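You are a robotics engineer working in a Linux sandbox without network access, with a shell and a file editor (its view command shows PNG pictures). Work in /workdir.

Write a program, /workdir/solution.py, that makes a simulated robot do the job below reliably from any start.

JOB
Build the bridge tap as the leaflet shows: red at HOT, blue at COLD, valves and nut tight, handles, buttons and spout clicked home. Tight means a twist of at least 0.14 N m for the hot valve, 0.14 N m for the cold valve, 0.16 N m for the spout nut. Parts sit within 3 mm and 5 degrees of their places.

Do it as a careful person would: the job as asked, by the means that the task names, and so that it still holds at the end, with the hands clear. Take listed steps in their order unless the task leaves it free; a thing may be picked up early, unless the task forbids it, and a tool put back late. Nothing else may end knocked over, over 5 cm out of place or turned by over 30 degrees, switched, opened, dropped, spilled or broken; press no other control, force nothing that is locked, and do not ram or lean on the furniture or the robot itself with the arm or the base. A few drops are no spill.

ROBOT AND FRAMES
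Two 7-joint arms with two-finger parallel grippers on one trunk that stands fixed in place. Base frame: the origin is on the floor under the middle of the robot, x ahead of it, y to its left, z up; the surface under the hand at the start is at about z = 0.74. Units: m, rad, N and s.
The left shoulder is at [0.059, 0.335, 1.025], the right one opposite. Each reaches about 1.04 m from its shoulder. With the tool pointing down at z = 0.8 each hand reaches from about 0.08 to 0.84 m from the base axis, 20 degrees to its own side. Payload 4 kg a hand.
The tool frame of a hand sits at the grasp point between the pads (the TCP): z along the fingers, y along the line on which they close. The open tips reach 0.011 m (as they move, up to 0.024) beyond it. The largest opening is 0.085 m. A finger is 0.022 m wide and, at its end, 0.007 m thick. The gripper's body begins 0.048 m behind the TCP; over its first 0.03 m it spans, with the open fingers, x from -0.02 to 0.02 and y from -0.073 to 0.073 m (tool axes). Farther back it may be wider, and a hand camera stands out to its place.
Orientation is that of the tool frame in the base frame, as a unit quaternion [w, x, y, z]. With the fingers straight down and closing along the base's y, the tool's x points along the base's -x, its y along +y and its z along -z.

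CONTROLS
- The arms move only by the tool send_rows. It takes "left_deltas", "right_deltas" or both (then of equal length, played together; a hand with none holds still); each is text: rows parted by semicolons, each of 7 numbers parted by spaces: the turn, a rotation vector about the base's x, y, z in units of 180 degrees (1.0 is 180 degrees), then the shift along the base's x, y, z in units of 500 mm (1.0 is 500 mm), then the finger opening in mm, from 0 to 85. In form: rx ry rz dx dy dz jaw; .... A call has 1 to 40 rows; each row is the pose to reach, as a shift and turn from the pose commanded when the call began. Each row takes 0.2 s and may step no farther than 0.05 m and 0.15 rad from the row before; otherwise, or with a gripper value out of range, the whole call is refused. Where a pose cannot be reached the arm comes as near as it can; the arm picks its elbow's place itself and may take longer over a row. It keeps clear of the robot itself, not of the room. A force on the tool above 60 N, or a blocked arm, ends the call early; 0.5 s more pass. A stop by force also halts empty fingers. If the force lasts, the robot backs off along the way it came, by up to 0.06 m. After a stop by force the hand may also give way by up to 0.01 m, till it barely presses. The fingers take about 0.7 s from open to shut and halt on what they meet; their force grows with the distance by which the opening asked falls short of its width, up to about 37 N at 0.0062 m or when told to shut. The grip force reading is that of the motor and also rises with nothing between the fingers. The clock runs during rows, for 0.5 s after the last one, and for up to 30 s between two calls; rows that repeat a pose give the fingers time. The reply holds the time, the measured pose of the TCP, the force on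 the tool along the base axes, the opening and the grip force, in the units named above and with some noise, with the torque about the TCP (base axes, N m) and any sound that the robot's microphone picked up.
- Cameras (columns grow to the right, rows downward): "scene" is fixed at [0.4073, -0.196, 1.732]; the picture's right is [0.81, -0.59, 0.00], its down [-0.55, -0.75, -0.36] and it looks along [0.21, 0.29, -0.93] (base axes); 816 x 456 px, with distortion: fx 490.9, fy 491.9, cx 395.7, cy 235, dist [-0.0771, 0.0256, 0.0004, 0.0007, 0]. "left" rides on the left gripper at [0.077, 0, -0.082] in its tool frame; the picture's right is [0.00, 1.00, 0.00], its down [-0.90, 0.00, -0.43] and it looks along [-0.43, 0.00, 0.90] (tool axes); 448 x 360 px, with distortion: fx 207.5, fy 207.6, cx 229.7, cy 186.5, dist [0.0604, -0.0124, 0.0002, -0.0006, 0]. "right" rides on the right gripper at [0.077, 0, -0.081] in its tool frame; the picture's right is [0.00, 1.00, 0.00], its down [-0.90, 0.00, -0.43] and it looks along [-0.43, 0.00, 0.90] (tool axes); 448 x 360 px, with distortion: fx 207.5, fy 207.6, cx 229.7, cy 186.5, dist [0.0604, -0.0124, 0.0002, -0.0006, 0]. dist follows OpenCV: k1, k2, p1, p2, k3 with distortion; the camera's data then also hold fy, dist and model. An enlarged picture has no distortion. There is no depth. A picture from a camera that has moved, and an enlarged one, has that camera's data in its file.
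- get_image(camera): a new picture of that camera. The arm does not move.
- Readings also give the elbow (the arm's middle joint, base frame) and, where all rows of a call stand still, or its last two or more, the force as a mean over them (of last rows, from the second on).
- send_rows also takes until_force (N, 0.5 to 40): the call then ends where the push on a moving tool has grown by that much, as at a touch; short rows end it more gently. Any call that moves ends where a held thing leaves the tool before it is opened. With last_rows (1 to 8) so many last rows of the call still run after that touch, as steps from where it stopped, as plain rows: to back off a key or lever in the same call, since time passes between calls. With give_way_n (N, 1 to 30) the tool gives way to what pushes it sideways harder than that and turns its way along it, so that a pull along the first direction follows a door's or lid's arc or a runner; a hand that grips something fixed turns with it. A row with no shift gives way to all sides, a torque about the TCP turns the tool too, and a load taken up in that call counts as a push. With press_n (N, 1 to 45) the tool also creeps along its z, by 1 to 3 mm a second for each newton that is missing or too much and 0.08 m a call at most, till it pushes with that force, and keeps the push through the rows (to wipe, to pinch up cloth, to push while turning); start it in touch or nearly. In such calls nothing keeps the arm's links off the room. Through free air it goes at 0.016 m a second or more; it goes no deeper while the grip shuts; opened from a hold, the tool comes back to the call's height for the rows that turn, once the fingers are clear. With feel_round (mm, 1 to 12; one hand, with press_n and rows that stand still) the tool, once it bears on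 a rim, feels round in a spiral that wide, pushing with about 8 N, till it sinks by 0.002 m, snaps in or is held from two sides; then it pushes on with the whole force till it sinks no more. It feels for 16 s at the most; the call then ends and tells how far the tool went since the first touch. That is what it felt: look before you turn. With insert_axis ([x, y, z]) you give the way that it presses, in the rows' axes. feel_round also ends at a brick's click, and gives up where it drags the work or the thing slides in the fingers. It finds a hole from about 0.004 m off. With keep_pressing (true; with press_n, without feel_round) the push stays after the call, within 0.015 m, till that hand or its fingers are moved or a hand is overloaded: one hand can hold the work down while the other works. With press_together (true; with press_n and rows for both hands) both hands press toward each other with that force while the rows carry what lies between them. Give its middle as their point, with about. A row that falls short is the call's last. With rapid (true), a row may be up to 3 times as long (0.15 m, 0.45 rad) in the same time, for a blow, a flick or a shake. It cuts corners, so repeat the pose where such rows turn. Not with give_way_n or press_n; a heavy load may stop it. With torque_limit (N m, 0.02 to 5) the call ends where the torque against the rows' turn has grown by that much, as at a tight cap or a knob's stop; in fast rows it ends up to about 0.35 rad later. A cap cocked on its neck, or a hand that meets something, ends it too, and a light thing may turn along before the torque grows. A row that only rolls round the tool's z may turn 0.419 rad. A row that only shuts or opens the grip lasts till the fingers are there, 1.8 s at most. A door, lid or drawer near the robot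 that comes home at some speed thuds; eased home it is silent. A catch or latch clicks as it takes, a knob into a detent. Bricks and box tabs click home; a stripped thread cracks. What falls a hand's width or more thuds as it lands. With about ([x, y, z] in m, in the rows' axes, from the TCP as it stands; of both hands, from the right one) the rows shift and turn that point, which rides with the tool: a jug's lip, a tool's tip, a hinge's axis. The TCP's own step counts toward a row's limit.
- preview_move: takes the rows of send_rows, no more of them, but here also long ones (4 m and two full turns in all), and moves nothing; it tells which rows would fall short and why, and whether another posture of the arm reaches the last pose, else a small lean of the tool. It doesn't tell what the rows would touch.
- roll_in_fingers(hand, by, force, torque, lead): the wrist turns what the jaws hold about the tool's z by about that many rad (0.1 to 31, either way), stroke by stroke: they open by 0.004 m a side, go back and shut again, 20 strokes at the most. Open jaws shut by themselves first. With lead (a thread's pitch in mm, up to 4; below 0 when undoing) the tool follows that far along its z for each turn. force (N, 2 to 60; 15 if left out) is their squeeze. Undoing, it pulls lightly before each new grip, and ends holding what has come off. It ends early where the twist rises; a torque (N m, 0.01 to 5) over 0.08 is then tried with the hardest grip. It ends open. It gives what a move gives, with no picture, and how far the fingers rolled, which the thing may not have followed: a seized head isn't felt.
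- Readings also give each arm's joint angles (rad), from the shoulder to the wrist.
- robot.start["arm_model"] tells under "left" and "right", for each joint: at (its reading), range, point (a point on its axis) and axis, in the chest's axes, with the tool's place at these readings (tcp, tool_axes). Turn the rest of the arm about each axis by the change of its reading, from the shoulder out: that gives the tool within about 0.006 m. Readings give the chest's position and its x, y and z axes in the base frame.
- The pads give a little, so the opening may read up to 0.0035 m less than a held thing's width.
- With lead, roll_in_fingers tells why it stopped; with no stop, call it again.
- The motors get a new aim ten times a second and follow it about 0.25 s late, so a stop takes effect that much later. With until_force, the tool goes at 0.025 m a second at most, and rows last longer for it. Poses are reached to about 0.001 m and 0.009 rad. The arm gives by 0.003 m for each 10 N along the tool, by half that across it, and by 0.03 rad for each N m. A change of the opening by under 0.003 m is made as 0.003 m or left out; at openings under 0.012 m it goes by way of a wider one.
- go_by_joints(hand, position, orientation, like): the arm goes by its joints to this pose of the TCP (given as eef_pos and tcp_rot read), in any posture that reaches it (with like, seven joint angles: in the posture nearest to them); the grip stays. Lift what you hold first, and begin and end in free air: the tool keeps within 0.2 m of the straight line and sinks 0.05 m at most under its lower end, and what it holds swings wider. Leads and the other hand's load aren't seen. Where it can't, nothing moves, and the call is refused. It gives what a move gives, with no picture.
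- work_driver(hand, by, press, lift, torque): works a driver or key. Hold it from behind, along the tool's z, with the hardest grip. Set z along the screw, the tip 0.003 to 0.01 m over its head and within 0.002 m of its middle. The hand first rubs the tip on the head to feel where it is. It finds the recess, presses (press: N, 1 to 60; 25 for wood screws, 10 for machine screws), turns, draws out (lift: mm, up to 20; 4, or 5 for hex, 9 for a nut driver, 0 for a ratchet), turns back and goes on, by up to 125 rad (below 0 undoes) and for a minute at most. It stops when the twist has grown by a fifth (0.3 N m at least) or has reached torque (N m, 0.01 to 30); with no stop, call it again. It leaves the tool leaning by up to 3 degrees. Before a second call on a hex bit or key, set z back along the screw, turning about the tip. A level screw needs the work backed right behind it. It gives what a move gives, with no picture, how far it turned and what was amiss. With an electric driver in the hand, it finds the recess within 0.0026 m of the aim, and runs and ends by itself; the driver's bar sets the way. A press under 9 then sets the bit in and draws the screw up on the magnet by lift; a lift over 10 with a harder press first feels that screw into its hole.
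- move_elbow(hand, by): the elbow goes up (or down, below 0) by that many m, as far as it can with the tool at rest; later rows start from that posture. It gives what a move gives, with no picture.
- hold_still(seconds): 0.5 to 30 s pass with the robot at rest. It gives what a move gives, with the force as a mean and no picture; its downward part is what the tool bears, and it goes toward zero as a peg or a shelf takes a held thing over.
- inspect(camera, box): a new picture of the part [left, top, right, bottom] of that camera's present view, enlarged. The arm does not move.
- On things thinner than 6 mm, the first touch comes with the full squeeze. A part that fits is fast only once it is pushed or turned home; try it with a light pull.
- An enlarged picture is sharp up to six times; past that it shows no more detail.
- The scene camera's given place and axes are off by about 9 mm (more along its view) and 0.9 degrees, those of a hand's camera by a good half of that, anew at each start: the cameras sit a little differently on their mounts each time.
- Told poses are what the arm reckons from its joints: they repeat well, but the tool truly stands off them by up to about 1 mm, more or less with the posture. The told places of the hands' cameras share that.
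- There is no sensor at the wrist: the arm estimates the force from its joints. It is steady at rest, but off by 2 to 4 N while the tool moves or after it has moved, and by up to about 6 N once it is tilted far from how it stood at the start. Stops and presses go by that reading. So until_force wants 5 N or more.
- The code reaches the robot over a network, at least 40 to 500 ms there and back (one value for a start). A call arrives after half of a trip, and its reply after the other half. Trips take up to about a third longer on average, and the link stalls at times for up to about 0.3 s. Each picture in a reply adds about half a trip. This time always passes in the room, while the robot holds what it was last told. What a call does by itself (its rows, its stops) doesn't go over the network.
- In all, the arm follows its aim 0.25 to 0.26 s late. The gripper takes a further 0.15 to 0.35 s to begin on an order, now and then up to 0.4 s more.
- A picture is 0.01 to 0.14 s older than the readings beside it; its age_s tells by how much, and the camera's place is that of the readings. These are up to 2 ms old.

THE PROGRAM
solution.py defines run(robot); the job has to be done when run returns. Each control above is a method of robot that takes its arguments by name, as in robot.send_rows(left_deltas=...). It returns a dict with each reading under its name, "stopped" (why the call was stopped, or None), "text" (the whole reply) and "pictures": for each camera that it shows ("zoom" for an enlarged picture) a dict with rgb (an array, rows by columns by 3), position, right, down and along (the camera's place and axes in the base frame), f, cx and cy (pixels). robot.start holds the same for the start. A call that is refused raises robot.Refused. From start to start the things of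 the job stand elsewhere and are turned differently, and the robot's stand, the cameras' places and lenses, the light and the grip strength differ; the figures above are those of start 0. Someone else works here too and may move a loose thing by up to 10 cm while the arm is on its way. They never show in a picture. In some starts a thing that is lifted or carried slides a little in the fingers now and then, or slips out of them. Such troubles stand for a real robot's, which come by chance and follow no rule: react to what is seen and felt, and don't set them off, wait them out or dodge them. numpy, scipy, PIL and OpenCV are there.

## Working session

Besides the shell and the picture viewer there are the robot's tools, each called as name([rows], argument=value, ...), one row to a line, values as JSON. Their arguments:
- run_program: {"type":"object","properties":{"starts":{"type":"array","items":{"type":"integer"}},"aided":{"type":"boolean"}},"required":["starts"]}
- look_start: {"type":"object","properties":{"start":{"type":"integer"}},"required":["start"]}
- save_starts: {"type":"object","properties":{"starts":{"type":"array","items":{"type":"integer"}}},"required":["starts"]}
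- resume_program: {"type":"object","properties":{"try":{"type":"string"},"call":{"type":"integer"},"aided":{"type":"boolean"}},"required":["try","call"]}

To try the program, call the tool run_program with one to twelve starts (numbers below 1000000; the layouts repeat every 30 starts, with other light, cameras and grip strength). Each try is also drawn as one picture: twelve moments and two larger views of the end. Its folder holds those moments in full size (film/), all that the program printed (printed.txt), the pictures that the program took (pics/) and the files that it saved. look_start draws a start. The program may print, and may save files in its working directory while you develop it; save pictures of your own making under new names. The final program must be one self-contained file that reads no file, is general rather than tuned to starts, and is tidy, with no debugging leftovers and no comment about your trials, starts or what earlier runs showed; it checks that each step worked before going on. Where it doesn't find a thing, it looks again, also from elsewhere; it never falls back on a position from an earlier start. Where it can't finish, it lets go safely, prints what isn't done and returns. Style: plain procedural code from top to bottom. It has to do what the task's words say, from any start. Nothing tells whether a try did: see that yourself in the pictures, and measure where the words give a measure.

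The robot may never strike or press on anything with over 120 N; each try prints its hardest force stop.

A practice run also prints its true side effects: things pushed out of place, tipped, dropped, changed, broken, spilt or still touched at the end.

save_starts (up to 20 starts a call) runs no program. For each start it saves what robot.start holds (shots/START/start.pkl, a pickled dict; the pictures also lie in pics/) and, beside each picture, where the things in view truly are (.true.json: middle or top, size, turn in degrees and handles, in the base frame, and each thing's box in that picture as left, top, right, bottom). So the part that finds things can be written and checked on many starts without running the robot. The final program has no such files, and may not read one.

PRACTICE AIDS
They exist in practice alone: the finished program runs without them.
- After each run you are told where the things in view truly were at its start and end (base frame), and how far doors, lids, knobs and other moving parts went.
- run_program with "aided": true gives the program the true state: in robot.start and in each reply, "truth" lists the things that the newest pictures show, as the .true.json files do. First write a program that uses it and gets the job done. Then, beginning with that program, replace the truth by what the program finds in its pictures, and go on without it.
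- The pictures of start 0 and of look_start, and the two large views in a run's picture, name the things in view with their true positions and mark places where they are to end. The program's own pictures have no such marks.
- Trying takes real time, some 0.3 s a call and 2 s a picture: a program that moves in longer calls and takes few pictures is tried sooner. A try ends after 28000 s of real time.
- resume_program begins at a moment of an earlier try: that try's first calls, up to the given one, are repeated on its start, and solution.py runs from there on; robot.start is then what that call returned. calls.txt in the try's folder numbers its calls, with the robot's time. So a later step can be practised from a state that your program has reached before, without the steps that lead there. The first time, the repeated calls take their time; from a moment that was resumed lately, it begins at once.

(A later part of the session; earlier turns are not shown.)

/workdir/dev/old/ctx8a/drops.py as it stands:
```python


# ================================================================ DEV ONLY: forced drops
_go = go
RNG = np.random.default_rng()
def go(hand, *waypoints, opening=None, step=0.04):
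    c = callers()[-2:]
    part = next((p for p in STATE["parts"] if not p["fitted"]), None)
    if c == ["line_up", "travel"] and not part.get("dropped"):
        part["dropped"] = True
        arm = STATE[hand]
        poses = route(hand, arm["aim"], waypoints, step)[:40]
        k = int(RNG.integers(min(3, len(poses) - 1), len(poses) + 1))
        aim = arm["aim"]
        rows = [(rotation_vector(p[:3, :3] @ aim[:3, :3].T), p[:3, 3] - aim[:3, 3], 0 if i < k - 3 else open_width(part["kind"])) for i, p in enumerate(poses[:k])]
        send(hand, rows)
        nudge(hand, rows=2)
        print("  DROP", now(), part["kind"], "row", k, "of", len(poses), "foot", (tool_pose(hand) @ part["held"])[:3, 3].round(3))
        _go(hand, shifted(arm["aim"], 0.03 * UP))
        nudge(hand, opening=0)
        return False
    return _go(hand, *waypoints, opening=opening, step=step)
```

```bash
cd /workdir; cat dev/build.sh; wc -l dev/p[0-9]_*.py dev/hooks.py dev/drops.py
```

```text
#!/bin/bash
# usage: build.sh [extra dev files...]
cd /workdir && cat dev/p[0-9]_*.py "$@" > solution.py && python3 -m py_compile solution.py && wc -l solution.py
  164 dev/p0_head.py
  279 dev/p1_vision.py
  233 dev/p2_motion.py
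   76 dev/p3_tap.py
  324 dev/p4_plan.py
  290 dev/p5_survey.py
  270 dev/p6_steps.py
   78 dev/p7_fast.py
   80 dev/p8_run.py
  127 dev/hooks.py
   40 dev/drops.py
 1961 total
```

```bash
cd /workdir; cat dev/p0_*.py dev/p1_*.py
```

```text
"""Build the bridge tap as its leaflet shows."""

import itertools

import cv2
import numpy as np
from scipy.optimize import least_squares
from scipy.spatial.transform import Rotation

MM = 0.001
UP = np.array([0.0, 0.0, 1.0])
GRAIN = 0.25 * MM


# ---------------------------------------------------------------- poses

def first(items):
    return items[0]


def unit(v):
    return v / np.maximum(np.linalg.norm(v, axis=-1, keepdims=True), 1e-12)


def turn(vector):
    return Rotation.from_rotvec(vector).as_matrix()


def rotation_vector(matrix):
    return Rotation.from_matrix(matrix).as_rotvec()


def orthonormal(matrix):
    u, _, v = np.linalg.svd(matrix)
    return u @ v


def frame(position=(0, 0, 0), axes=np.eye(3)):
    pose = np.eye(4)
    pose[:3, :3], pose[:3, 3] = axes, position
    return pose


def place(pose, points):
    return np.asarray(points) @ pose[:3, :3].T + pose[:3, 3]


def local(pose, points):
    return (np.asarray(points) - pose[:3, 3]) @ pose[:3, :3]


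def shifted(pose, shift):
    return frame(pose[:3, 3] + shift, pose[:3, :3])


def turned(pose, vector, about):
    rotation = turn(vector)
    return frame(about + rotation @ (pose[:3, 3] - about), rotation @ pose[:3, :3])


def swing(a, b):
    """The smallest turn that takes direction a to direction b."""
    cross = np.cross(a, b)
    return unit(cross) * np.arctan2(np.linalg.norm(cross), np.dot(a, b))


def bearing(v):
    return float(np.arctan2(v[1], v[0]))


def wrap(angle, period=2 * np.pi):
    return (angle + period / 2) % period - period / 2


# ---------------------------------------------------------------- the parts' shapes

def lathe(section, at=(0, 0, 0), axis=UP, rims=True, walls=True):
    """A solid of revolution from its section [(radius, height), ...] in mm, listed anticlockwise."""
    section = np.array(section, float) * MM
    middle = (section[:, 1].min() + section[:, 1].max()) / 2
    mask = np.zeros(np.ceil(section.max(0) / GRAIN).astype(int)[::-1] + 4, np.uint8)
    cv2.fillPoly(mask, [(section / GRAIN + [0.01, 1.01]).astype(np.int32)], 1)
    mask = cv2.erode(mask, np.ones((3, 3), np.uint8)) > 0
    return {"frame": frame(np.array(at) * MM, turn(swing(UP, unit(np.array(axis, float))))), "mask": mask,
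            "rims": [p for p in section if p[0] > 0 and rims], "section": section,
            "ball": (middle * UP, np.linalg.norm(section - [0, middle], axis=1).max()),
            "walls": [(p, q) for p, q in zip(section, section[1:]) if q[1] > p[1] and p[0] > 0 and walls]}


def rod(radius, start, end, **kind):
    length = np.linalg.norm(np.subtract(end, start))
    return lathe([(0, 0), (radius, 0), (radius, length), (0, length)], start, np.subtract(end, start), **kind)


def moved(shape, pose):
    return [dict(solid, frame=pose @ solid["frame"]) for solid in shape]


def middle_of(shape):
    """The point of a shape that its best edges lie around: the top of its first solid."""
    return place(shape[0]["frame"], [0, 0, shape[0]["section"][:, 1].max()])


def fingertip(opening):
    """How far the fingertips reach beyond the TCP."""
    return float(np.interp(opening, [0, 0.012, 0.023, 0.042, 0.06, 0.085], [0.0233, 0.0242, 0.0241, 0.0224, 0.019, 0.011]))


def finger_boxes(opening):
    """The pads and links of both fingers as boxes in the tool's axes."""
    inner, tip = opening / 2, fingertip(opening)
    boxes = [np.array([[-0.0115, inner, tip - 0.04], [0.0115, inner + 0.008, tip]]),
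             np.array([[-0.009, inner + 0.007, tip - 0.04], [0.009, inner + 0.016, tip - 0.008]]),
             np.array([[-0.02, inner + 0.002, tip - 0.075], [0.02, inner + 0.03, tip - 0.037]])]
    return np.array(boxes + [np.sort(box * [1, -1, 1], axis=0) for box in boxes])


def box_points(boxes, spacing):
    """Points that fill some boxes."""
    return np.vstack([np.mgrid[[slice(a, b, int(2 + (b - a) / spacing) * 1j) for a, b in box.T]].reshape(3, -1).T
                      for box in boxes])


def circle(radius, height, count):
    angles = np.linspace(0, 2 * np.pi, count, endpoint=False)
    return np.c_[radius * np.cos(angles), radius * np.sin(angles), np.full(count, height)]


def skin(shape, spacing=6 * MM):
    """Points spread over a shape's surface."""
    return np.vstack([place(solid["frame"], circle(r, h, int(1 + 2 * np.pi * r / spacing)))
                      for solid in shape for p, q in zip(solid["section"], np.roll(solid["section"], -1, 0))
                      for r, h in np.linspace(p, q, int(1 + np.linalg.norm(q - p) / spacing), endpoint=False)])


ARCH = [(55 - 55 * np.cos(a), 0, 89.3 + 55 * np.sin(a)) for a in np.linspace(0, np.pi, 11)]
TUBE = np.array([(0, 0, z) for z in range(0, 85, 15)] + ARCH + [(110, 0, 71.5)]) * MM
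SPOKE = [(0, 0), (3.4, 0), (5.4, 4), (3.5, 18.5), (0, 18.5)]
# The first two solids of each shape are round about its upright axis, and show even when it is in its holder.
SHAPES = {
    "valve": [lathe([(0, 34.8), (10.4, 34.8), (10.4, 38), (0, 38)]),
              lathe([(0, 38), (4, 38), (4, 59), (3, 60), (0, 60)]),
              lathe([(0, 0), (7.8, 0), (9.7, 2.1), (9.9, 5.4), (10, 19.4), (0, 19.4)]),
              rod(13, (0, 0, 19.4), (0, 0, 34.8), rims=False, walls=False)],
    "shroud": [lathe([(16, 0), (20.5, 0), (20.5, 18.8), (15, 24), (4.5, 24), (4.5, 18), (14.4, 18.9), (14.4, 1.4)])],
    "ring": [lathe([(16.4, 0), (21, 0), (21, 8), (16.4, 8), (15.3, 6.9), (15.3, 1.1)])],
    "nut": [lathe([(16.3, 0), (20.5, 0), (20.5, 16), (10.95, 16), (9.45, 14.5), (9.45, 12.2), (16.3, 12.2)])],
    "handle": [lathe([(5.35, 18.2), (12, 18.2), (12, 26), (6.35, 26), (5.35, 25)]),
               lathe([(4.3, 0), (12, 0), (12, 18.2), (4.3, 18.2)])]
              + [lathe(SPOKE, (29 * x, 29 * y, 11.7), (-x, -y, 0)) for x, y in ((1, 0), (0, 1), (-1, 0), (0, -1))],
    "button": [lathe([(0, 0), (4.8, 0), (4.8, 6), (11, 6), (11, 14), (9, 16), (0, 16)])],
    "spout": [lathe([(0, 30), (12.5, 30), (12.5, 33.9), (8.8, 35.8), (0, 35.8)]),
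              rod(8.8, (0, 0, 35.8), ARCH[0], rims=False),
              lathe([(0, 0), (7, 0), (8.9, 1.5), (8.9, 30), (0, 30)]),
              rod(10.6, (110, 0, 71.5), ARCH[-1])]
             + [rod(8.8, a, b, rims=False) for a, b in zip(ARCH, ARCH[1:])],
    "column": [lathe([(9.6, 37), (21, 37), (21, 62), (11.7, 62), (9.6, 60.8)])],
    "boss": [lathe([(8.7, 66), (15, 66), (15, 83), (10.4, 83), (8.7, 82)]),
             rod(21, (0, 0, 60), (0, 0, 66))],
}
SKINS = {kind: skin(shape) for kind, shape in SHAPES.items()}
CENTRES = {kind: (points.min(0) + points.max(0)) / 2 for kind, points in SKINS.items()}
SIZES = {kind: np.linalg.norm(points - CENTRES[kind], axis=1).max() for kind, points in SKINS.items()}

# ---------------------------------------------------------------- seeing

LEVEL = [0.01, 0.01, 1e-5, 1e-5, 1e-5, 0.1]
FREE = [0.005, 0.005, 0.005, 0.05, 0.05, 0.1]
LOOSE = [0.01, 0.01, 0.01, 0.2, 0.2, 0.2]
GOOD_FIT = 0.5
SURE_FIT = 0.72
HOP = np.array([0.002, 0.002, 0.002, 0.035, 0.035, 0.035])


def camera_pose(picture):
    return frame(picture["position"], orthonormal(np.array([picture[k] for k in ("right", "down", "along")], float).T))


def make_view(picture, told, mount, screens):
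    """An enlarged picture with its camera's told pose, the mount's error, and the poses and boxes that hide things."""
    rgb = cv2.GaussianBlur(picture["rgb"].astype(np.float32), (0, 0), 0.8)
    view = {"told": told, "f": picture["f"], "middle": np.array([picture["cx"], picture["cy"]]),
            "rgb": rgb, "image": np.sqrt(rgb + 8), "screens": screens}
    remount(view, mount)
    return view


def shrunk(view, scale):
    """A coarser copy of a view."""
    image = cv2.resize(view["image"], None, fx=scale, fy=scale, interpolation=cv2.INTER_AREA)
    return {"camera": view["camera"], "f": view["f"] * scale, "middle": (view["middle"] + 0.5) * scale - 0.5,
            "image": image, "screens": view["screens"]}


def remount(view, mount):
    view["camera"] = view["told"] @ frame(mount[:3], turn(mount[3:]))


def project(view, points):
    q = local(view["camera"], points)
    return q[..., :2] / np.maximum(q[..., 2:], 1e-3) * view["f"] + view["middle"]


def on_plane(view, pixel, z):
    ray = view["camera"][:3, :3] @ np.append((np.asarray(pixel) - view["middle"]) / view["f"], 1)
    return view["camera"][:3, 3] + ray * (z - view["camera"][2, 3]) / min(ray[2], -0.05)


def in_picture(view, uv, margin=3):
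    rows, columns = view["image"].shape[:2]
    return np.all((uv > margin) & (uv < [columns - 1 - margin, rows - 1 - margin]), axis=-1)


def sample(image, uv):
    uv = uv.astype(np.float32)
    return cv2.remap(image, uv[..., 0], uv[..., 1], cv2.INTER_LINEAR, borderMode=cv2.BORDER_REPLICATE)


def redness(view, points):
    """The usual colour at some points: above zero where they are red, below it where they are blue."""
    rgb = sample(view["rgb"], project(view, points)[None])[0]
    return float(np.median((rgb[:, 0] - rgb[:, 2]) / (rgb.sum(1) + 1)))


def edge_maps(view):
    """For each of twelve directions, how well an edge runs across it near each pixel."""
    if "edges" not in view:
        gx = cv2.Sobel(view["image"], cv2.CV_32F, 1, 0, scale=1 / 8)
        gy = cv2.Sobel(view["image"], cv2.CV_32F, 0, 1, scale=1 / 8)
        a, b, power = (gx * gx - gy * gy).sum(-1), 2 * (gx * gy).sum(-1), (gx * gx + gy * gy).sum(-1)
        strength = power / (power + 0.02)
        maps = []
        for angle in np.arange(12) * np.pi / 12:
            match = np.clip((a * np.cos(2 * angle) + b * np.sin(2 * angle)) / (power + 1e-6), 0, 1)
            maps.append(cv2.GaussianBlur((strength * match ** 3).astype(np.float32), (0, 0), 0.8))
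        view["edges"] = np.array(maps) - 0.5 * np.mean(maps, axis=0)
    return view["edges"]


def solid_lines(solid, eye, spacing):
    """Points and tangents along the rims and limbs of one solid, seen from eye in its own axes."""
    points, tangents = [], []
    for r, h in solid["rims"]:
        rim = circle(r, h, max(12, int(2 * np.pi * r / spacing)))
        along = rim[:, [1, 0, 2]] * [-1 / r, 1 / r, 0]
        seen_length = np.cumsum(np.sqrt(1 - (along * unit(eye - rim)).sum(1) ** 2))
        kept = np.diff(np.round(seen_length), prepend=0) > 0
        points.append(rim[kept])
        tangents.append(along[kept])
    for (r0, h0), (r1, h1) in solid["walls"]:
        cosine = (r0 + (r1 - r0) * (eye[2] - h0) / (h1 - h0)) / max(np.hypot(eye[0], eye[1]), 1e-6)
        if abs(cosine) < 1:
            for a in np.arctan2(eye[1], eye[0]) + np.array([1, -1]) * np.arccos(cosine):
                ends = np.array([[r * np.cos(a), r * np.sin(a), h] for r, h in ((r0, h0), (r1, h1))])
                n = round(np.linalg.norm(np.cross(ends[1] - ends[0], unit(eye - ends[0]))) / spacing)
                points.append(ends[0] + ((np.arange(n) + 0.5) / max(n, 1))[:, None] * (ends[1] - ends[0]))
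                tangents.append(np.tile(unit(ends[1] - ends[0]), (n, 1)))
    return points, tangents


def within(solid, points):
    """Which of some points, in the solid's own axes, lie inside it."""
    r = (np.hypot(points[..., 0], points[..., 1]) / GRAIN).astype(int)
    h = np.floor(points[..., 2] / GRAIN).astype(int) + 1
    rows, columns = solid["mask"].shape
    return solid["mask"][np.clip(h, 0, rows - 1), np.minimum(r, columns - 1)]


def behind_solid(solid, pose, eye, points):
    """Which of some points a solid at a pose hides from an eye."""
    eye, points = local(pose, eye), local(pose, points)
    (centre, radius), rays = solid["ball"], unit(eye - points)
    nearest = ((centre - points) * rays).sum(1)
    half = np.sqrt(np.maximum(radius ** 2 + nearest ** 2 - ((centre - points) ** 2).sum(1), 0))
    hidden = (half > 0) & (nearest + half > MM)
    if hidden.any():
        enter, leave = np.maximum(nearest - half, 0.9 * MM)[hidden, None], (nearest + half)[hidden, None]
        steps = enter * (leave / enter) ** np.linspace(0, 1, 24)
        hidden[hidden] = within(solid, points[hidden, None] + steps[..., None] * rays[hidden, None]).any(1)
    return hidden


def behind_boxes(boxes, pose, eye, points):
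    """Which of some points the boxes at a pose hide from an eye."""
    eye, points = local(pose, eye), local(pose, points)
    crossings = (boxes[:, :, None] - eye) / (points - eye + 1e-9)
    enter, leave = crossings.min(1).max(-1), crossings.max(1).min(-1)
    return ((enter < leave) & (enter < 1) & (leave > 0)).any(0)


def outline(view, shape, pose, others=(), pixels=4):
    """The visible edge points of a shape and their tangents, in the shape's own axes."""
    eye = local(pose, view["camera"][:3, 3])
    spacing = pixels * np.linalg.norm(eye) / view["f"]
    points, tangents = [], []
    for solid in shape:
        for p, t in zip(*solid_lines(solid, local(solid["frame"], eye), spacing)):
            points.append(place(solid["frame"], p))
            tangents.append(t @ solid["frame"][:3, :3].T)
    points, tangents = np.vstack(points), np.vstack(tangents)
    world = place(pose, points)
    hidden = np.zeros(len(world), bool)
    for screen, boxes in view["screens"]:
        hidden |= behind_boxes(boxes, screen, view["camera"][:3, 3], world)
    for other, other_pose in [(shape, pose), *others]:
        for solid in other:
            hidden |= behind_solid(solid, other_pose @ solid["frame"], view["camera"][:3, 3], world)
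    return points[~hidden], tangents[~hidden]


def image_normals(view, pose, points, tangents):
    uv = project(view, place(pose, points))
    along = unit(project(view, place(pose, points + 1e-4 * tangents)) - uv)
    return uv, along, along[:, ::-1] * [1, -1]


def shift_scores(view, shape, pose, others, reach):
    """How well an outline lies on the edges of a view, for every shift of up to reach pixels."""
    uv, _, across = image_normals(view, pose, *outline(view, shape, pose, others))
    channels = np.round(np.arctan2(across[:, 1], across[:, 0]) * 12 / np.pi).astype(int) % 12
    maps, size = edge_maps(view), 2 * reach + 1
    total = np.zeros((size, size), np.float32)
    rows, columns = maps[0].shape
    for k, (u, v) in zip(channels, np.round(uv).astype(int) - reach):
        u0, v0, u1, v1 = max(u, 0), max(v, 0), min(u + size, columns), min(v + size, rows)
        if u1 > u0 and v1 > v0:
            total[v0 - v:v1 - v, u0 - u:u1 - u] += maps[k][v0:v1, u0:u1]
    return total / max(len(uv), 40)


def search(view, shape, pose, reach, others=(), level=True):
    """The best score and pose among the shifts of a pose by up to reach pixels."""
    score = shift_scores(view, shape, pose, others, reach)
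    v, u = np.unravel_index(score.argmax(), score.shape)
    middle = place(pose, middle_of(shape))
    pixel = project(view, middle) + [u - reach, v - reach]
    if level:
        spot = on_plane(view, pixel, middle[2])
    else:
        depth = local(view["camera"], middle)[2]
        spot = place(view["camera"], np.append((pixel - view["middle"]) / view["f"], 1) * depth)
    return float(score[v, u]), shifted(pose, spot - middle)


def search_together(views, shape, pose, shifts, pixels):
    """The best score and pose among a table of shifts, which move the outline in each view by its table of pixels."""
    reach = int(np.abs(pixels).max()) + 2
    score = sum(sample(shift_scores(view, shape, pose, (), reach), uv + reach) for view, uv in zip(views, pixels))
    return float(score.max()), shifted(pose, shifts.reshape(-1, 3)[score.argmax()])


def best_of(views, shape, poses, reach, **options):
    """The score and pose of the best of several poses in some views, shifted by up to reach metres to suit the last."""
    depths = [local(view["camera"], place(poses[0], middle_of(shape)))[2] for view in views]
    pixels = [min(int(2 + reach * view["f"] / max(depth, 0.05)), 200) for view, depth in zip(views, depths)]
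    found = [[search(view, shape, pose, n, **options) for view, n in zip(views, pixels)] for pose in poses]
    return max(((sum(map(first, each)), each[-1][1]) for each in found), key=first)


def scan(view, shape, rests, cell=90):
    """For each cell of a view, the best score and pose of a shape that lies there in one of the rest poses."""
    rows, columns = view["image"].shape[:2]
    found = []
    for pixel in np.mgrid[cell // 2:columns:cell, cell // 2:rows:cell].reshape(2, -1).T:
        middles = [place(rest, middle_of(shape)) for rest in rests]
        poses = [shifted(rest, on_plane(view, pixel, middle[2]) - middle) for rest, middle in zip(rests, middles)]
        found.append(max((search(view, shape, pose, cell // 2) for pose in poses), key=first))
    return sorted(found, key=first, reverse=True)


def nearest_edges(view, uv, along, across, reach):
    """For each pixel, the offset along its normal to the likeliest edge, and whether there is one."""
    s = np.arange(-reach - 1, reach + 1.01, 0.5)
    line = uv[:, None] + s[:, None] * across[:, None]
    profile = sum(sample(view["image"], line + k * along[:, None]) for k in (-1.5, 0, 1.5)) / 3
    slope = np.linalg.norm(profile[:, 2:] - profile[:, :-2], axis=-1)
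    before, at, after, s = slope[:, :-2], slope[:, 1:-1], slope[:, 2:], s[2:-2]
    merit = (at >= after) * (at > before) * np.minimum(at, 0.6) * np.exp(-0.5 * (s / (0.6 * reach)) ** 2)
    pick = np.arange(len(uv)), merit.argmax(1)
    a, b, c = before[pick], at[pick], after[pick]
    return s[pick[1]] + 0.25 * (a - c) / np.minimum(a - 2 * b + c, -1e-6), (merit[pick] > 0) & (b > 0.12)


def edge_equations(view, shape, pose, others, reach):
    """How the edges near an outline ask its pose to change; also the share of it that lies on them, and where."""
    points, tangents = outline(view, shape, pose, others)
    uv, along, across = image_normals(view, pose, points, tangents)
    seen = in_picture(view, uv)
    if seen.sum() < 40:
        return np.zeros((6, 6)), np.zeros(6), 0.0, None
    points, uv, along, across = points[seen], uv[seen], along[seen], across[seen]
    offset, found = nearest_edges(view, uv, along, across, reach)
    world = place(pose, points)
    slope = np.stack([((project(view, world + 1e-5 * d) - uv) * across).sum(1) / 1e-5 for d in np.eye(3)], 1)
    jacobian = np.c_[slope, np.cross(world - place(pose, middle_of(shape)), slope)]
    weighted = jacobian.T * found / (1 + (offset / (0.3 * reach)) ** 2) * 40 / len(uv)
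    good = found & (np.abs(offset) < 0.9)
    match = view, points[good], (uv + offset[:, None] * across)[good], across[good]
    return weighted @ jacobian, weighted @ offset, float(good.mean()), match


def fit(views, shape, pose, spread, others=(), prior=None):
    """Refine a pose on the edges in some views; spread says how far it may shift and turn from the prior.

    Gives the share of the outline that lies on edges, the pose, and the edges matched in each view.
    """
    prior = pose if prior is None else prior
    centre, stiffness = middle_of(shape), np.diag(np.power(spread, -2.0))
    for reach in (6, 4, 3, 2, 2):
        left, right, shares, matches = zip(*(edge_equations(view, shape, pose, others, reach) for view in views))
        middle = place(pose, centre)
        drift = np.r_[place(prior, centre) - middle, rotation_vector(prior[:3, :3] @ pose[:3, :3].T)]
        step = np.linalg.solve(stiffness + sum(left), stiffness @ drift + sum(right))
        pose = shifted(turned(pose, step[3:], middle), step[:3])
    return float(np.mean(shares)), pose, list(matches)


def fit_hard(views, shape, pose, spread, others=(), prior=None):
    """Fit; where that is poor, also by way of coarser copies of the views, and from poses round the best so far."""
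    prior = pose if prior is None else prior
    best = fit(views, shape, pose, spread, others, prior)[:2]
    if best[0] < SURE_FIT:
        for scale in (0.25, 0.5):
            pose = fit([shrunk(view, scale) for view in views], shape, pose, spread, others, prior)[1]
        best = max(best, fit(views, shape, pose, spread, others, prior)[:2], key=first)
    for hop in np.vstack([np.diag(HOP), -np.diag(HOP)] * 2):
        if 0.25 < best[0] < SURE_FIT:
            pose = shifted(turned(best[1], hop[3:], place(best[1], middle_of(shape))), hop[:3])
            best = max(best, fit(views, shape, pose, spread, others, prior)[:2], key=first)
    return best


def measure(views, shape, poses, reach, others=(), effort=fit_hard):
    """The quality and pose of a thing that lies about as in one of the poses, as high and as tilted unless plainly not."""
    pose = best_of(views, shape, poses, reach, others=others)[1]
    level = fit(views, shape, pose, LEVEL, others)[:2]
    free = (effort if level[0] < SURE_FIT else fit)(views, shape, pose, FREE, others)[:2]
    return free if free[0] > level[0] + 0.12 else level


def spun(pose, angles):
    """A pose, turned about its own axis by each of the angles."""
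    return [pose @ frame(axes=turn(angle * UP)) for angle in angles]
```

```bash
cd /workdir; cat dev/p2_*.py dev/p3_*.py
```

```text
# ---------------------------------------------------------------- moving and looking

HANDS = ("left", "right")
UPPER_ARM, FOREARM, WRIST = 0.42, 0.314, 0.3095
FULL_STRETCH = 0.722
GIVE = 0.7 * MM
EASY_POSTURE = [-0.3, 0.5, -0.6, 1.4, 0.3, 1.4, -0.3]
STILL = np.zeros(3)
STATE = {}


def act(control, **arguments):
    reply = getattr(STATE["robot"], control)(**arguments)
    STATE["readings"].update(reply)
    STATE["clicked"] |= any(sound in str(reply.get("heard")) for sound in ("snap", "click"))
    return reply


def reading(hand, name):
    return np.array(STATE["readings"][f"{hand}_{name}"])


def tool_pose(hand):
    return frame(reading(hand, "eef_pos"), Rotation.from_quat(np.roll(reading(hand, "tcp_rot"), -1)).as_matrix())


def describe_hand(start, hand):
    """What the program keeps about an arm: its shoulder, its camera, and the pose and opening last asked of it."""
    model, picture = start["arm_model"][hand], start["pictures"][hand]
    chest = frame(start["chest position"], np.array(start["chest axes"]).T)
    tool = frame(start[hand + "_eef_pos"], orthonormal(chest[:3, :3] @ np.array(model["tool_axes"]).T))
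    return {"shoulder": place(chest, model["point"][1]), "told mount": np.linalg.inv(tool) @ camera_pose(picture),
            "mount": np.zeros(6), "lens": picture, "aim": tool, "opening": 0.085}


def pointing(azimuth, lean=0.0):
    """Tool axes: fingers down, camera toward the azimuth, tips leaning that way about the closing line."""
    return turn([0, 0, azimuth]) @ turn([0, -lean, 0]) @ np.diag([1.0, -1.0, -1.0])


def heading(pose):
    return bearing(pose[:3, 1]) + np.pi / 2


def outward(hand, point):
    return bearing(point - STATE[hand]["shoulder"])


def twist(hand, pose):
    """How far the wrist is turned from the middle of its range."""
    return wrap(heading(pose) - outward(hand, pose[:3, 3]))


def backed(pose, distance):
    return shifted(pose, -distance * pose[:3, 2])


def stretch(hand, pose):
    return np.linalg.norm(place(pose, [0, 0, -WRIST]) - STATE[hand]["shoulder"])


def wrist_bend(hand, pose):
    """The angle between the tool and the forearm, with the elbow up."""
    arm, span = place(pose, [0, 0, -WRIST]) - STATE[hand]["shoulder"], stretch(hand, pose)
    droop = np.arccos(np.clip((span ** 2 + FOREARM ** 2 - UPPER_ARM ** 2) / (2 * span * FOREARM), -1, 1))
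    return np.arccos(np.clip(turn(droop * unit(np.cross(UP, arm))) @ unit(arm) @ pose[:3, 2], -1, 1))


def within_reach(hand, pose):
    """The pose, drawn toward the shoulder as far as the arm's length asks."""
    arm = place(pose, [0, 0, -WRIST]) - STATE[hand]["shoulder"]
    span = np.sqrt(max(FULL_STRETCH ** 2 - arm[2] ** 2, 0.01))
    return shifted(pose, -unit(arm * [1, 1, 0]) * max(0, np.hypot(*arm[:2]) - span))


def nearest_hand(point):
    return min(HANDS, key=lambda hand: np.linalg.norm(point - STATE[hand]["shoulder"]) - 0.02 * (hand == STATE["busy"]))


def other_hand(hand):
    return HANDS[hand == "left"]


def inward(hand):
    """The sense of a turn from straight ahead toward the other hand's side."""
    return -np.sign(STATE[hand]["shoulder"][1])


def send(hand, rows, **options):
    """Send rows of (turn, shift, opening), each counted from the hand's aim, and keep track of that aim."""
    arm = STATE[hand]
    text = "; ".join(" ".join(f"{v:.6f}" for v in (*np.divide(spin, np.pi), *np.divide(shift, 0.5), opening / MM))
                     for spin, shift, opening in rows)
    reply = act("send_rows", **{hand + "_deltas": text}, **options)
    spin, shift, arm["opening"] = rows[-1]
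    if "press_n" in options:
        arm["aim"] = shifted(tool_pose(hand), -GIVE * max(reading(hand, "force")[2], 0) * UP)
    elif reply["stopped"]:
        arm["aim"] = tool_pose(hand)
    else:
        arm["aim"] = frame(arm["aim"][:3, 3] + shift, turn(spin) @ arm["aim"][:3, :3])
    return reply


def nudge(hand, shift=STILL, rows=1, opening=None, **options):
    opening = STATE[hand]["opening"] if opening is None else opening
    rows = max(rows, int(np.linalg.norm(shift) / 0.04) + 1)
    return send(hand, [(STILL, shift * k / rows, opening) for k in range(1, rows + 1)], **options)


def route(hand, start, waypoints, step):
    """Poses a row apart through the waypoints, within the arm's reach and turning the way that spares the wrist."""
    poses = []
    for end in waypoints:
        spin = twist(hand, end) - twist(hand, start) + wrap(outward(hand, end[:3, 3]) - outward(hand, start[:3, 3]))
        tip = rotation_vector(turn(-spin * UP) @ end[:3, :3] @ start[:3, :3].T)
        shift = end[:3, 3] - start[:3, 3]
        least = int(np.ceil(max(np.linalg.norm(shift) / step, np.linalg.norm(spin * UP + tip) / 0.14) - 1e-6))
        for count in range(least, 3 * least + 1):
            leg = [frame(start[:3, 3] + t * shift, turn(t * spin * UP) @ turn(t * tip) @ start[:3, :3])
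                   for t in np.linspace(0, 1, count + 1)]
            leg[1:-1] = [within_reach(hand, pose) for pose in leg[1:-1]]
            if all(np.linalg.norm(a[:3, 3] - b[:3, 3]) < 0.049 for a, b in zip(leg, leg[1:])):
                break
        poses, start = poses + leg[1:], end
    return poses + [start]


def go(hand, *waypoints, opening=None, step=0.04):
    """Move through the waypoints in free air; tells whether the arm got there without being stopped."""
    arm = STATE[hand]
    opening = arm["opening"] if opening is None else opening
    poses = route(hand, arm["aim"], waypoints, step)
    for begin in range(0, len(poses), 21):
        aim = arm["aim"]
        rows = [(rotation_vector(p[:3, :3] @ aim[:3, :3].T), p[:3, 3] - aim[:3, 3], opening) for p in poses[begin:begin + 21]]
        if send(hand, rows)["stopped"]:
            return False
    # Each landing scatters a little about the aim, so only a large miss is taken at its word.
    shift, spin = miss(hand, arm["aim"])
    trust = 1 if np.linalg.norm(shift) > 1.8 * MM or np.linalg.norm(spin) > 0.015 else 0.35
    arm["aim"] = frame(arm["aim"][:3, 3] + trust * shift, turn(trust * spin) @ arm["aim"][:3, :3])
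    return True


def miss(hand, pose):
    """The shift and turn by which the tool stands off a pose."""
    now = tool_pose(hand)
    return now[:3, 3] - pose[:3, 3], rotation_vector(now[:3, :3] @ pose[:3, :3].T)


def go_exactly(hand, *waypoints, within=MM, **options):
    """Move slowly through the waypoints, and once or twice more to the last where the tool lands off it."""
    for _ in range(3):
        if not go(hand, *waypoints, step=0.02, **options):
            return False
        waypoints = waypoints[-1:]
        error = np.linalg.norm(miss(hand, waypoints[0])[0])
        if error < within:
            break
    return error < 3 * MM


def press(hand, force, rows=5):
    """Push straight down with a force until the hand sinks no more or something clicks in."""
    for _ in range(5):
        before = reading(hand, "eef_pos")[2]
        reply = nudge(hand, rows=rows, press_n=force, insert_axis=[0, 0, -1])
        resting = before - reading(hand, "eef_pos")[2] < 0.4 * MM or reading(hand, "force")[2] > 0.8 * force
        if resting or reply["stopped"] or STATE["clicked"]:
            return
        rows = 5


def unload(hand):
    """Take back the push that a press has left in the arm."""
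    depth = miss(hand, STATE[hand]["aim"])[0][2]
    if depth > MM:
        nudge(hand, depth * UP, rows=2)


def look(hand, point, radius):
    """An enlarged view of what lies within a radius of a point."""
    lens, told_mount = STATE[hand]["lens"], STATE[hand]["told mount"]
    q = local(tool_pose(hand) @ told_mount, point)
    ray, size = q[:2] / q[2], np.array(lens["rgb"].shape[1::-1])
    middle = [lens["cx"], lens["cy"]] + lens["f"] * ray * (1 + lens["dist"][0] * min(ray @ ray, 2))
    half = size * np.clip(lens["f"] * radius / q[2] / size[1], 1 / 12, 1 / 2)
    middle = np.clip(middle, half, size - half)
    box = [int(round(v)) for v in (*(middle - half), *(middle + half))]
    picture = act("inspect", camera=hand, box=box)["pictures"]["zoom"]
    tool = frame(reading(hand, "eef_pos"), camera_pose(picture)[:3, :3] @ told_mount[:3, :3].T)
    screens = [(tool, finger_boxes(reading(hand, "grip_width")))] + STATE["wood"]
    return make_view(picture, tool @ told_mount, STATE[hand]["mount"], screens)


def viewpoint(hand, point, distance, aside=0.0, lean=0.0, above=0.2):
    """A tool pose from which the camera sees a point at a distance, a little above its picture's middle."""
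    axes, mount = pointing(outward(hand, point) + aside, lean), STATE[hand]["told mount"]
    return within_reach(hand, frame(point - axes @ place(mount, distance * unit(np.array([0, -above, 1]))), axes))


def rest_pose(hand):
    return frame(STATE[hand]["shoulder"] * [1, 1.25, 1] + [0.42, 0, -0.02], pointing(0, 0.3))


def unwind(hand):
    """Bring an arm to its rest by its joints, in the posture that leaves them the most room."""
    pose = rest_pose(hand)
    quaternion = np.roll(Rotation.from_matrix(pose[:3, :3]).as_quat(), 1)
    try:
        act("go_by_joints", hand=hand, position=pose[:3, 3].tolist(), orientation=quaternion.tolist(), like=EASY_POSTURE)
        STATE[hand]["aim"] = tool_pose(hand)
    except STATE["robot"].Refused:
        go(hand, pose)


def park(hand):
    if np.linalg.norm(miss(hand, rest_pose(hand))[0]) > 0.03:
        travel(hand, rest_pose(hand), opening=0.085, step=0.048)


def use(hand):
    """Make room for one hand, and put its wrist the right way round; gives that hand."""
    STATE["busy"] = hand
    park(other_hand(hand))
    roll, bend = reading(hand, "joint angles")[4:6]
    if abs(roll) > 1.4 or bend < 0.1:
        park(hand)
        unwind(hand)
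    return hand


# ---------------------------------------------------------------- the tap's body and the cameras' mounts

# The tap's axes: the origin lies under the boss, y runs along the bridge, and x points away from the labels.
SPAN = 75 * MM
BOSS_TOP = (0, 0, 83 * MM)
TABLE = 0.74
BODY = SHAPES["boss"] + moved(SHAPES["column"], frame((0, SPAN, 0))) + moved(SHAPES["column"], frame((0, -SPAN, 0)))
BODY_SKIN = np.vstack([skin(BODY + [rod(10.5, (0, -54, 48), (0, 54, 48)), rod(21, (0, 0, 36), (0, 0, 60)),
                                    rod(25, (0, 75, 12), (0, 75, 16)), rod(25, (0, -75, 12), (0, -75, 16))]),
                       np.mgrid[-65:66:10, -120:121:10, 12:13].reshape(3, -1).T * MM])
LABEL = np.mgrid[-57:-38:3, -18:19:3, 12:13].reshape(3, -1).T * MM


def adjust(matches, mount, tap, height_spread):
    """The camera mount and body pose that best explain the edges matched in several views."""
    def body(x):
        return frame(tap[:3, 3] + x[6:9], turn(x[9] * UP) @ tap[:3, :3])

    def misfit(x):
        errors = [x[:3] / 0.007, x[3:6] / 0.008, [x[8] / height_spread]]
        for view, points, uv, across in matches:
            remount(view, x[:6])
            errors.append(((project(view, place(body(x), points)) - uv) * across).sum(1) * 3 / np.sqrt(len(uv)))
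        return np.concatenate(errors)

    x = least_squares(misfit, np.r_[mount, np.zeros(4)], x_scale=MM).x
    return x[:6], body(x)


def measure_body(hand):
    """Look at the bare body from around; gives the matched edges, the camera's mount and the body's pose."""
    tap, mount, views = STATE["tap"], STATE[hand]["mount"], []
    top = place(tap, BOSS_TOP)
    sense = np.sign(twist(hand, tool_pose(hand))) or 1
    for aside, lean, distance, above in ((1.5, 0, 0.21, 0.3), (0.7, 0.2, 0.28, 0.1), (-0.1, 0.6, 0.21, 0.1),
                                         (-1.5, 0, 0.21, 0.3), (-0.4, 0.05, 0.2, 0.2)):
        go(hand, viewpoint(hand, top, distance, sense * aside, lean, above))
        views.append(look(hand, top, 0.09))
    for reach, heights in ((0.035, np.arange(-0.024, 0.025, 0.004)), (0.004, [0]), (0.002, [0])):
        matches = []
        for view in views:
            remount(view, mount)
            pose = best_of([view], BODY, [shifted(tap, height * UP) for height in heights], reach)[1]
            quality, _, match = fit([view], BODY, pose, FREE)
            matches += match if quality > 0.4 else []
        if len(matches) < 4:
            return None
        mount, tap = adjust(matches, mount, tap, 0.05)
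    return matches, mount, tap


def calibrate():
    """Find how both hand cameras really sit, with the body as the gauge."""
    results = {}
    for hand in sorted(HANDS, key=lambda hand: hand != STATE["busy"]):
        use(hand)
        results[hand] = measure_body(hand)
        if not results[hand]:
            return False
        _, STATE[hand]["mount"], STATE["tap"] = results[hand]
    height = np.mean([tap[2, 3] for _, _, tap in results.values()])
    for hand, (matches, mount, tap) in results.items():
        STATE[hand]["mount"], STATE["tap"] = adjust(matches, mount, shifted(tap, (height - tap[2, 3]) * UP), 1e-5)
    return True


def read_labels(view, pose):
    """Turn the tap's axes to its labels and note which column is HOT; tells whether the labels show."""
    colours = {(angle, y): redness(view, place(spun(pose, [angle])[0], LABEL + [0, y, 0]))
               for angle in (0, np.pi) for y in (SPAN, -SPAN)}
    angle, y = max(colours, key=colours.get)
    STATE["tap"] = spun(pose, [angle])[0]
    STATE["sites"] = {"red": (0, y, 0), "blue": (0, -y, 0), None: (0, 0, 0)}
    return colours[angle, y] - colours[angle, -y] > 0.18
```

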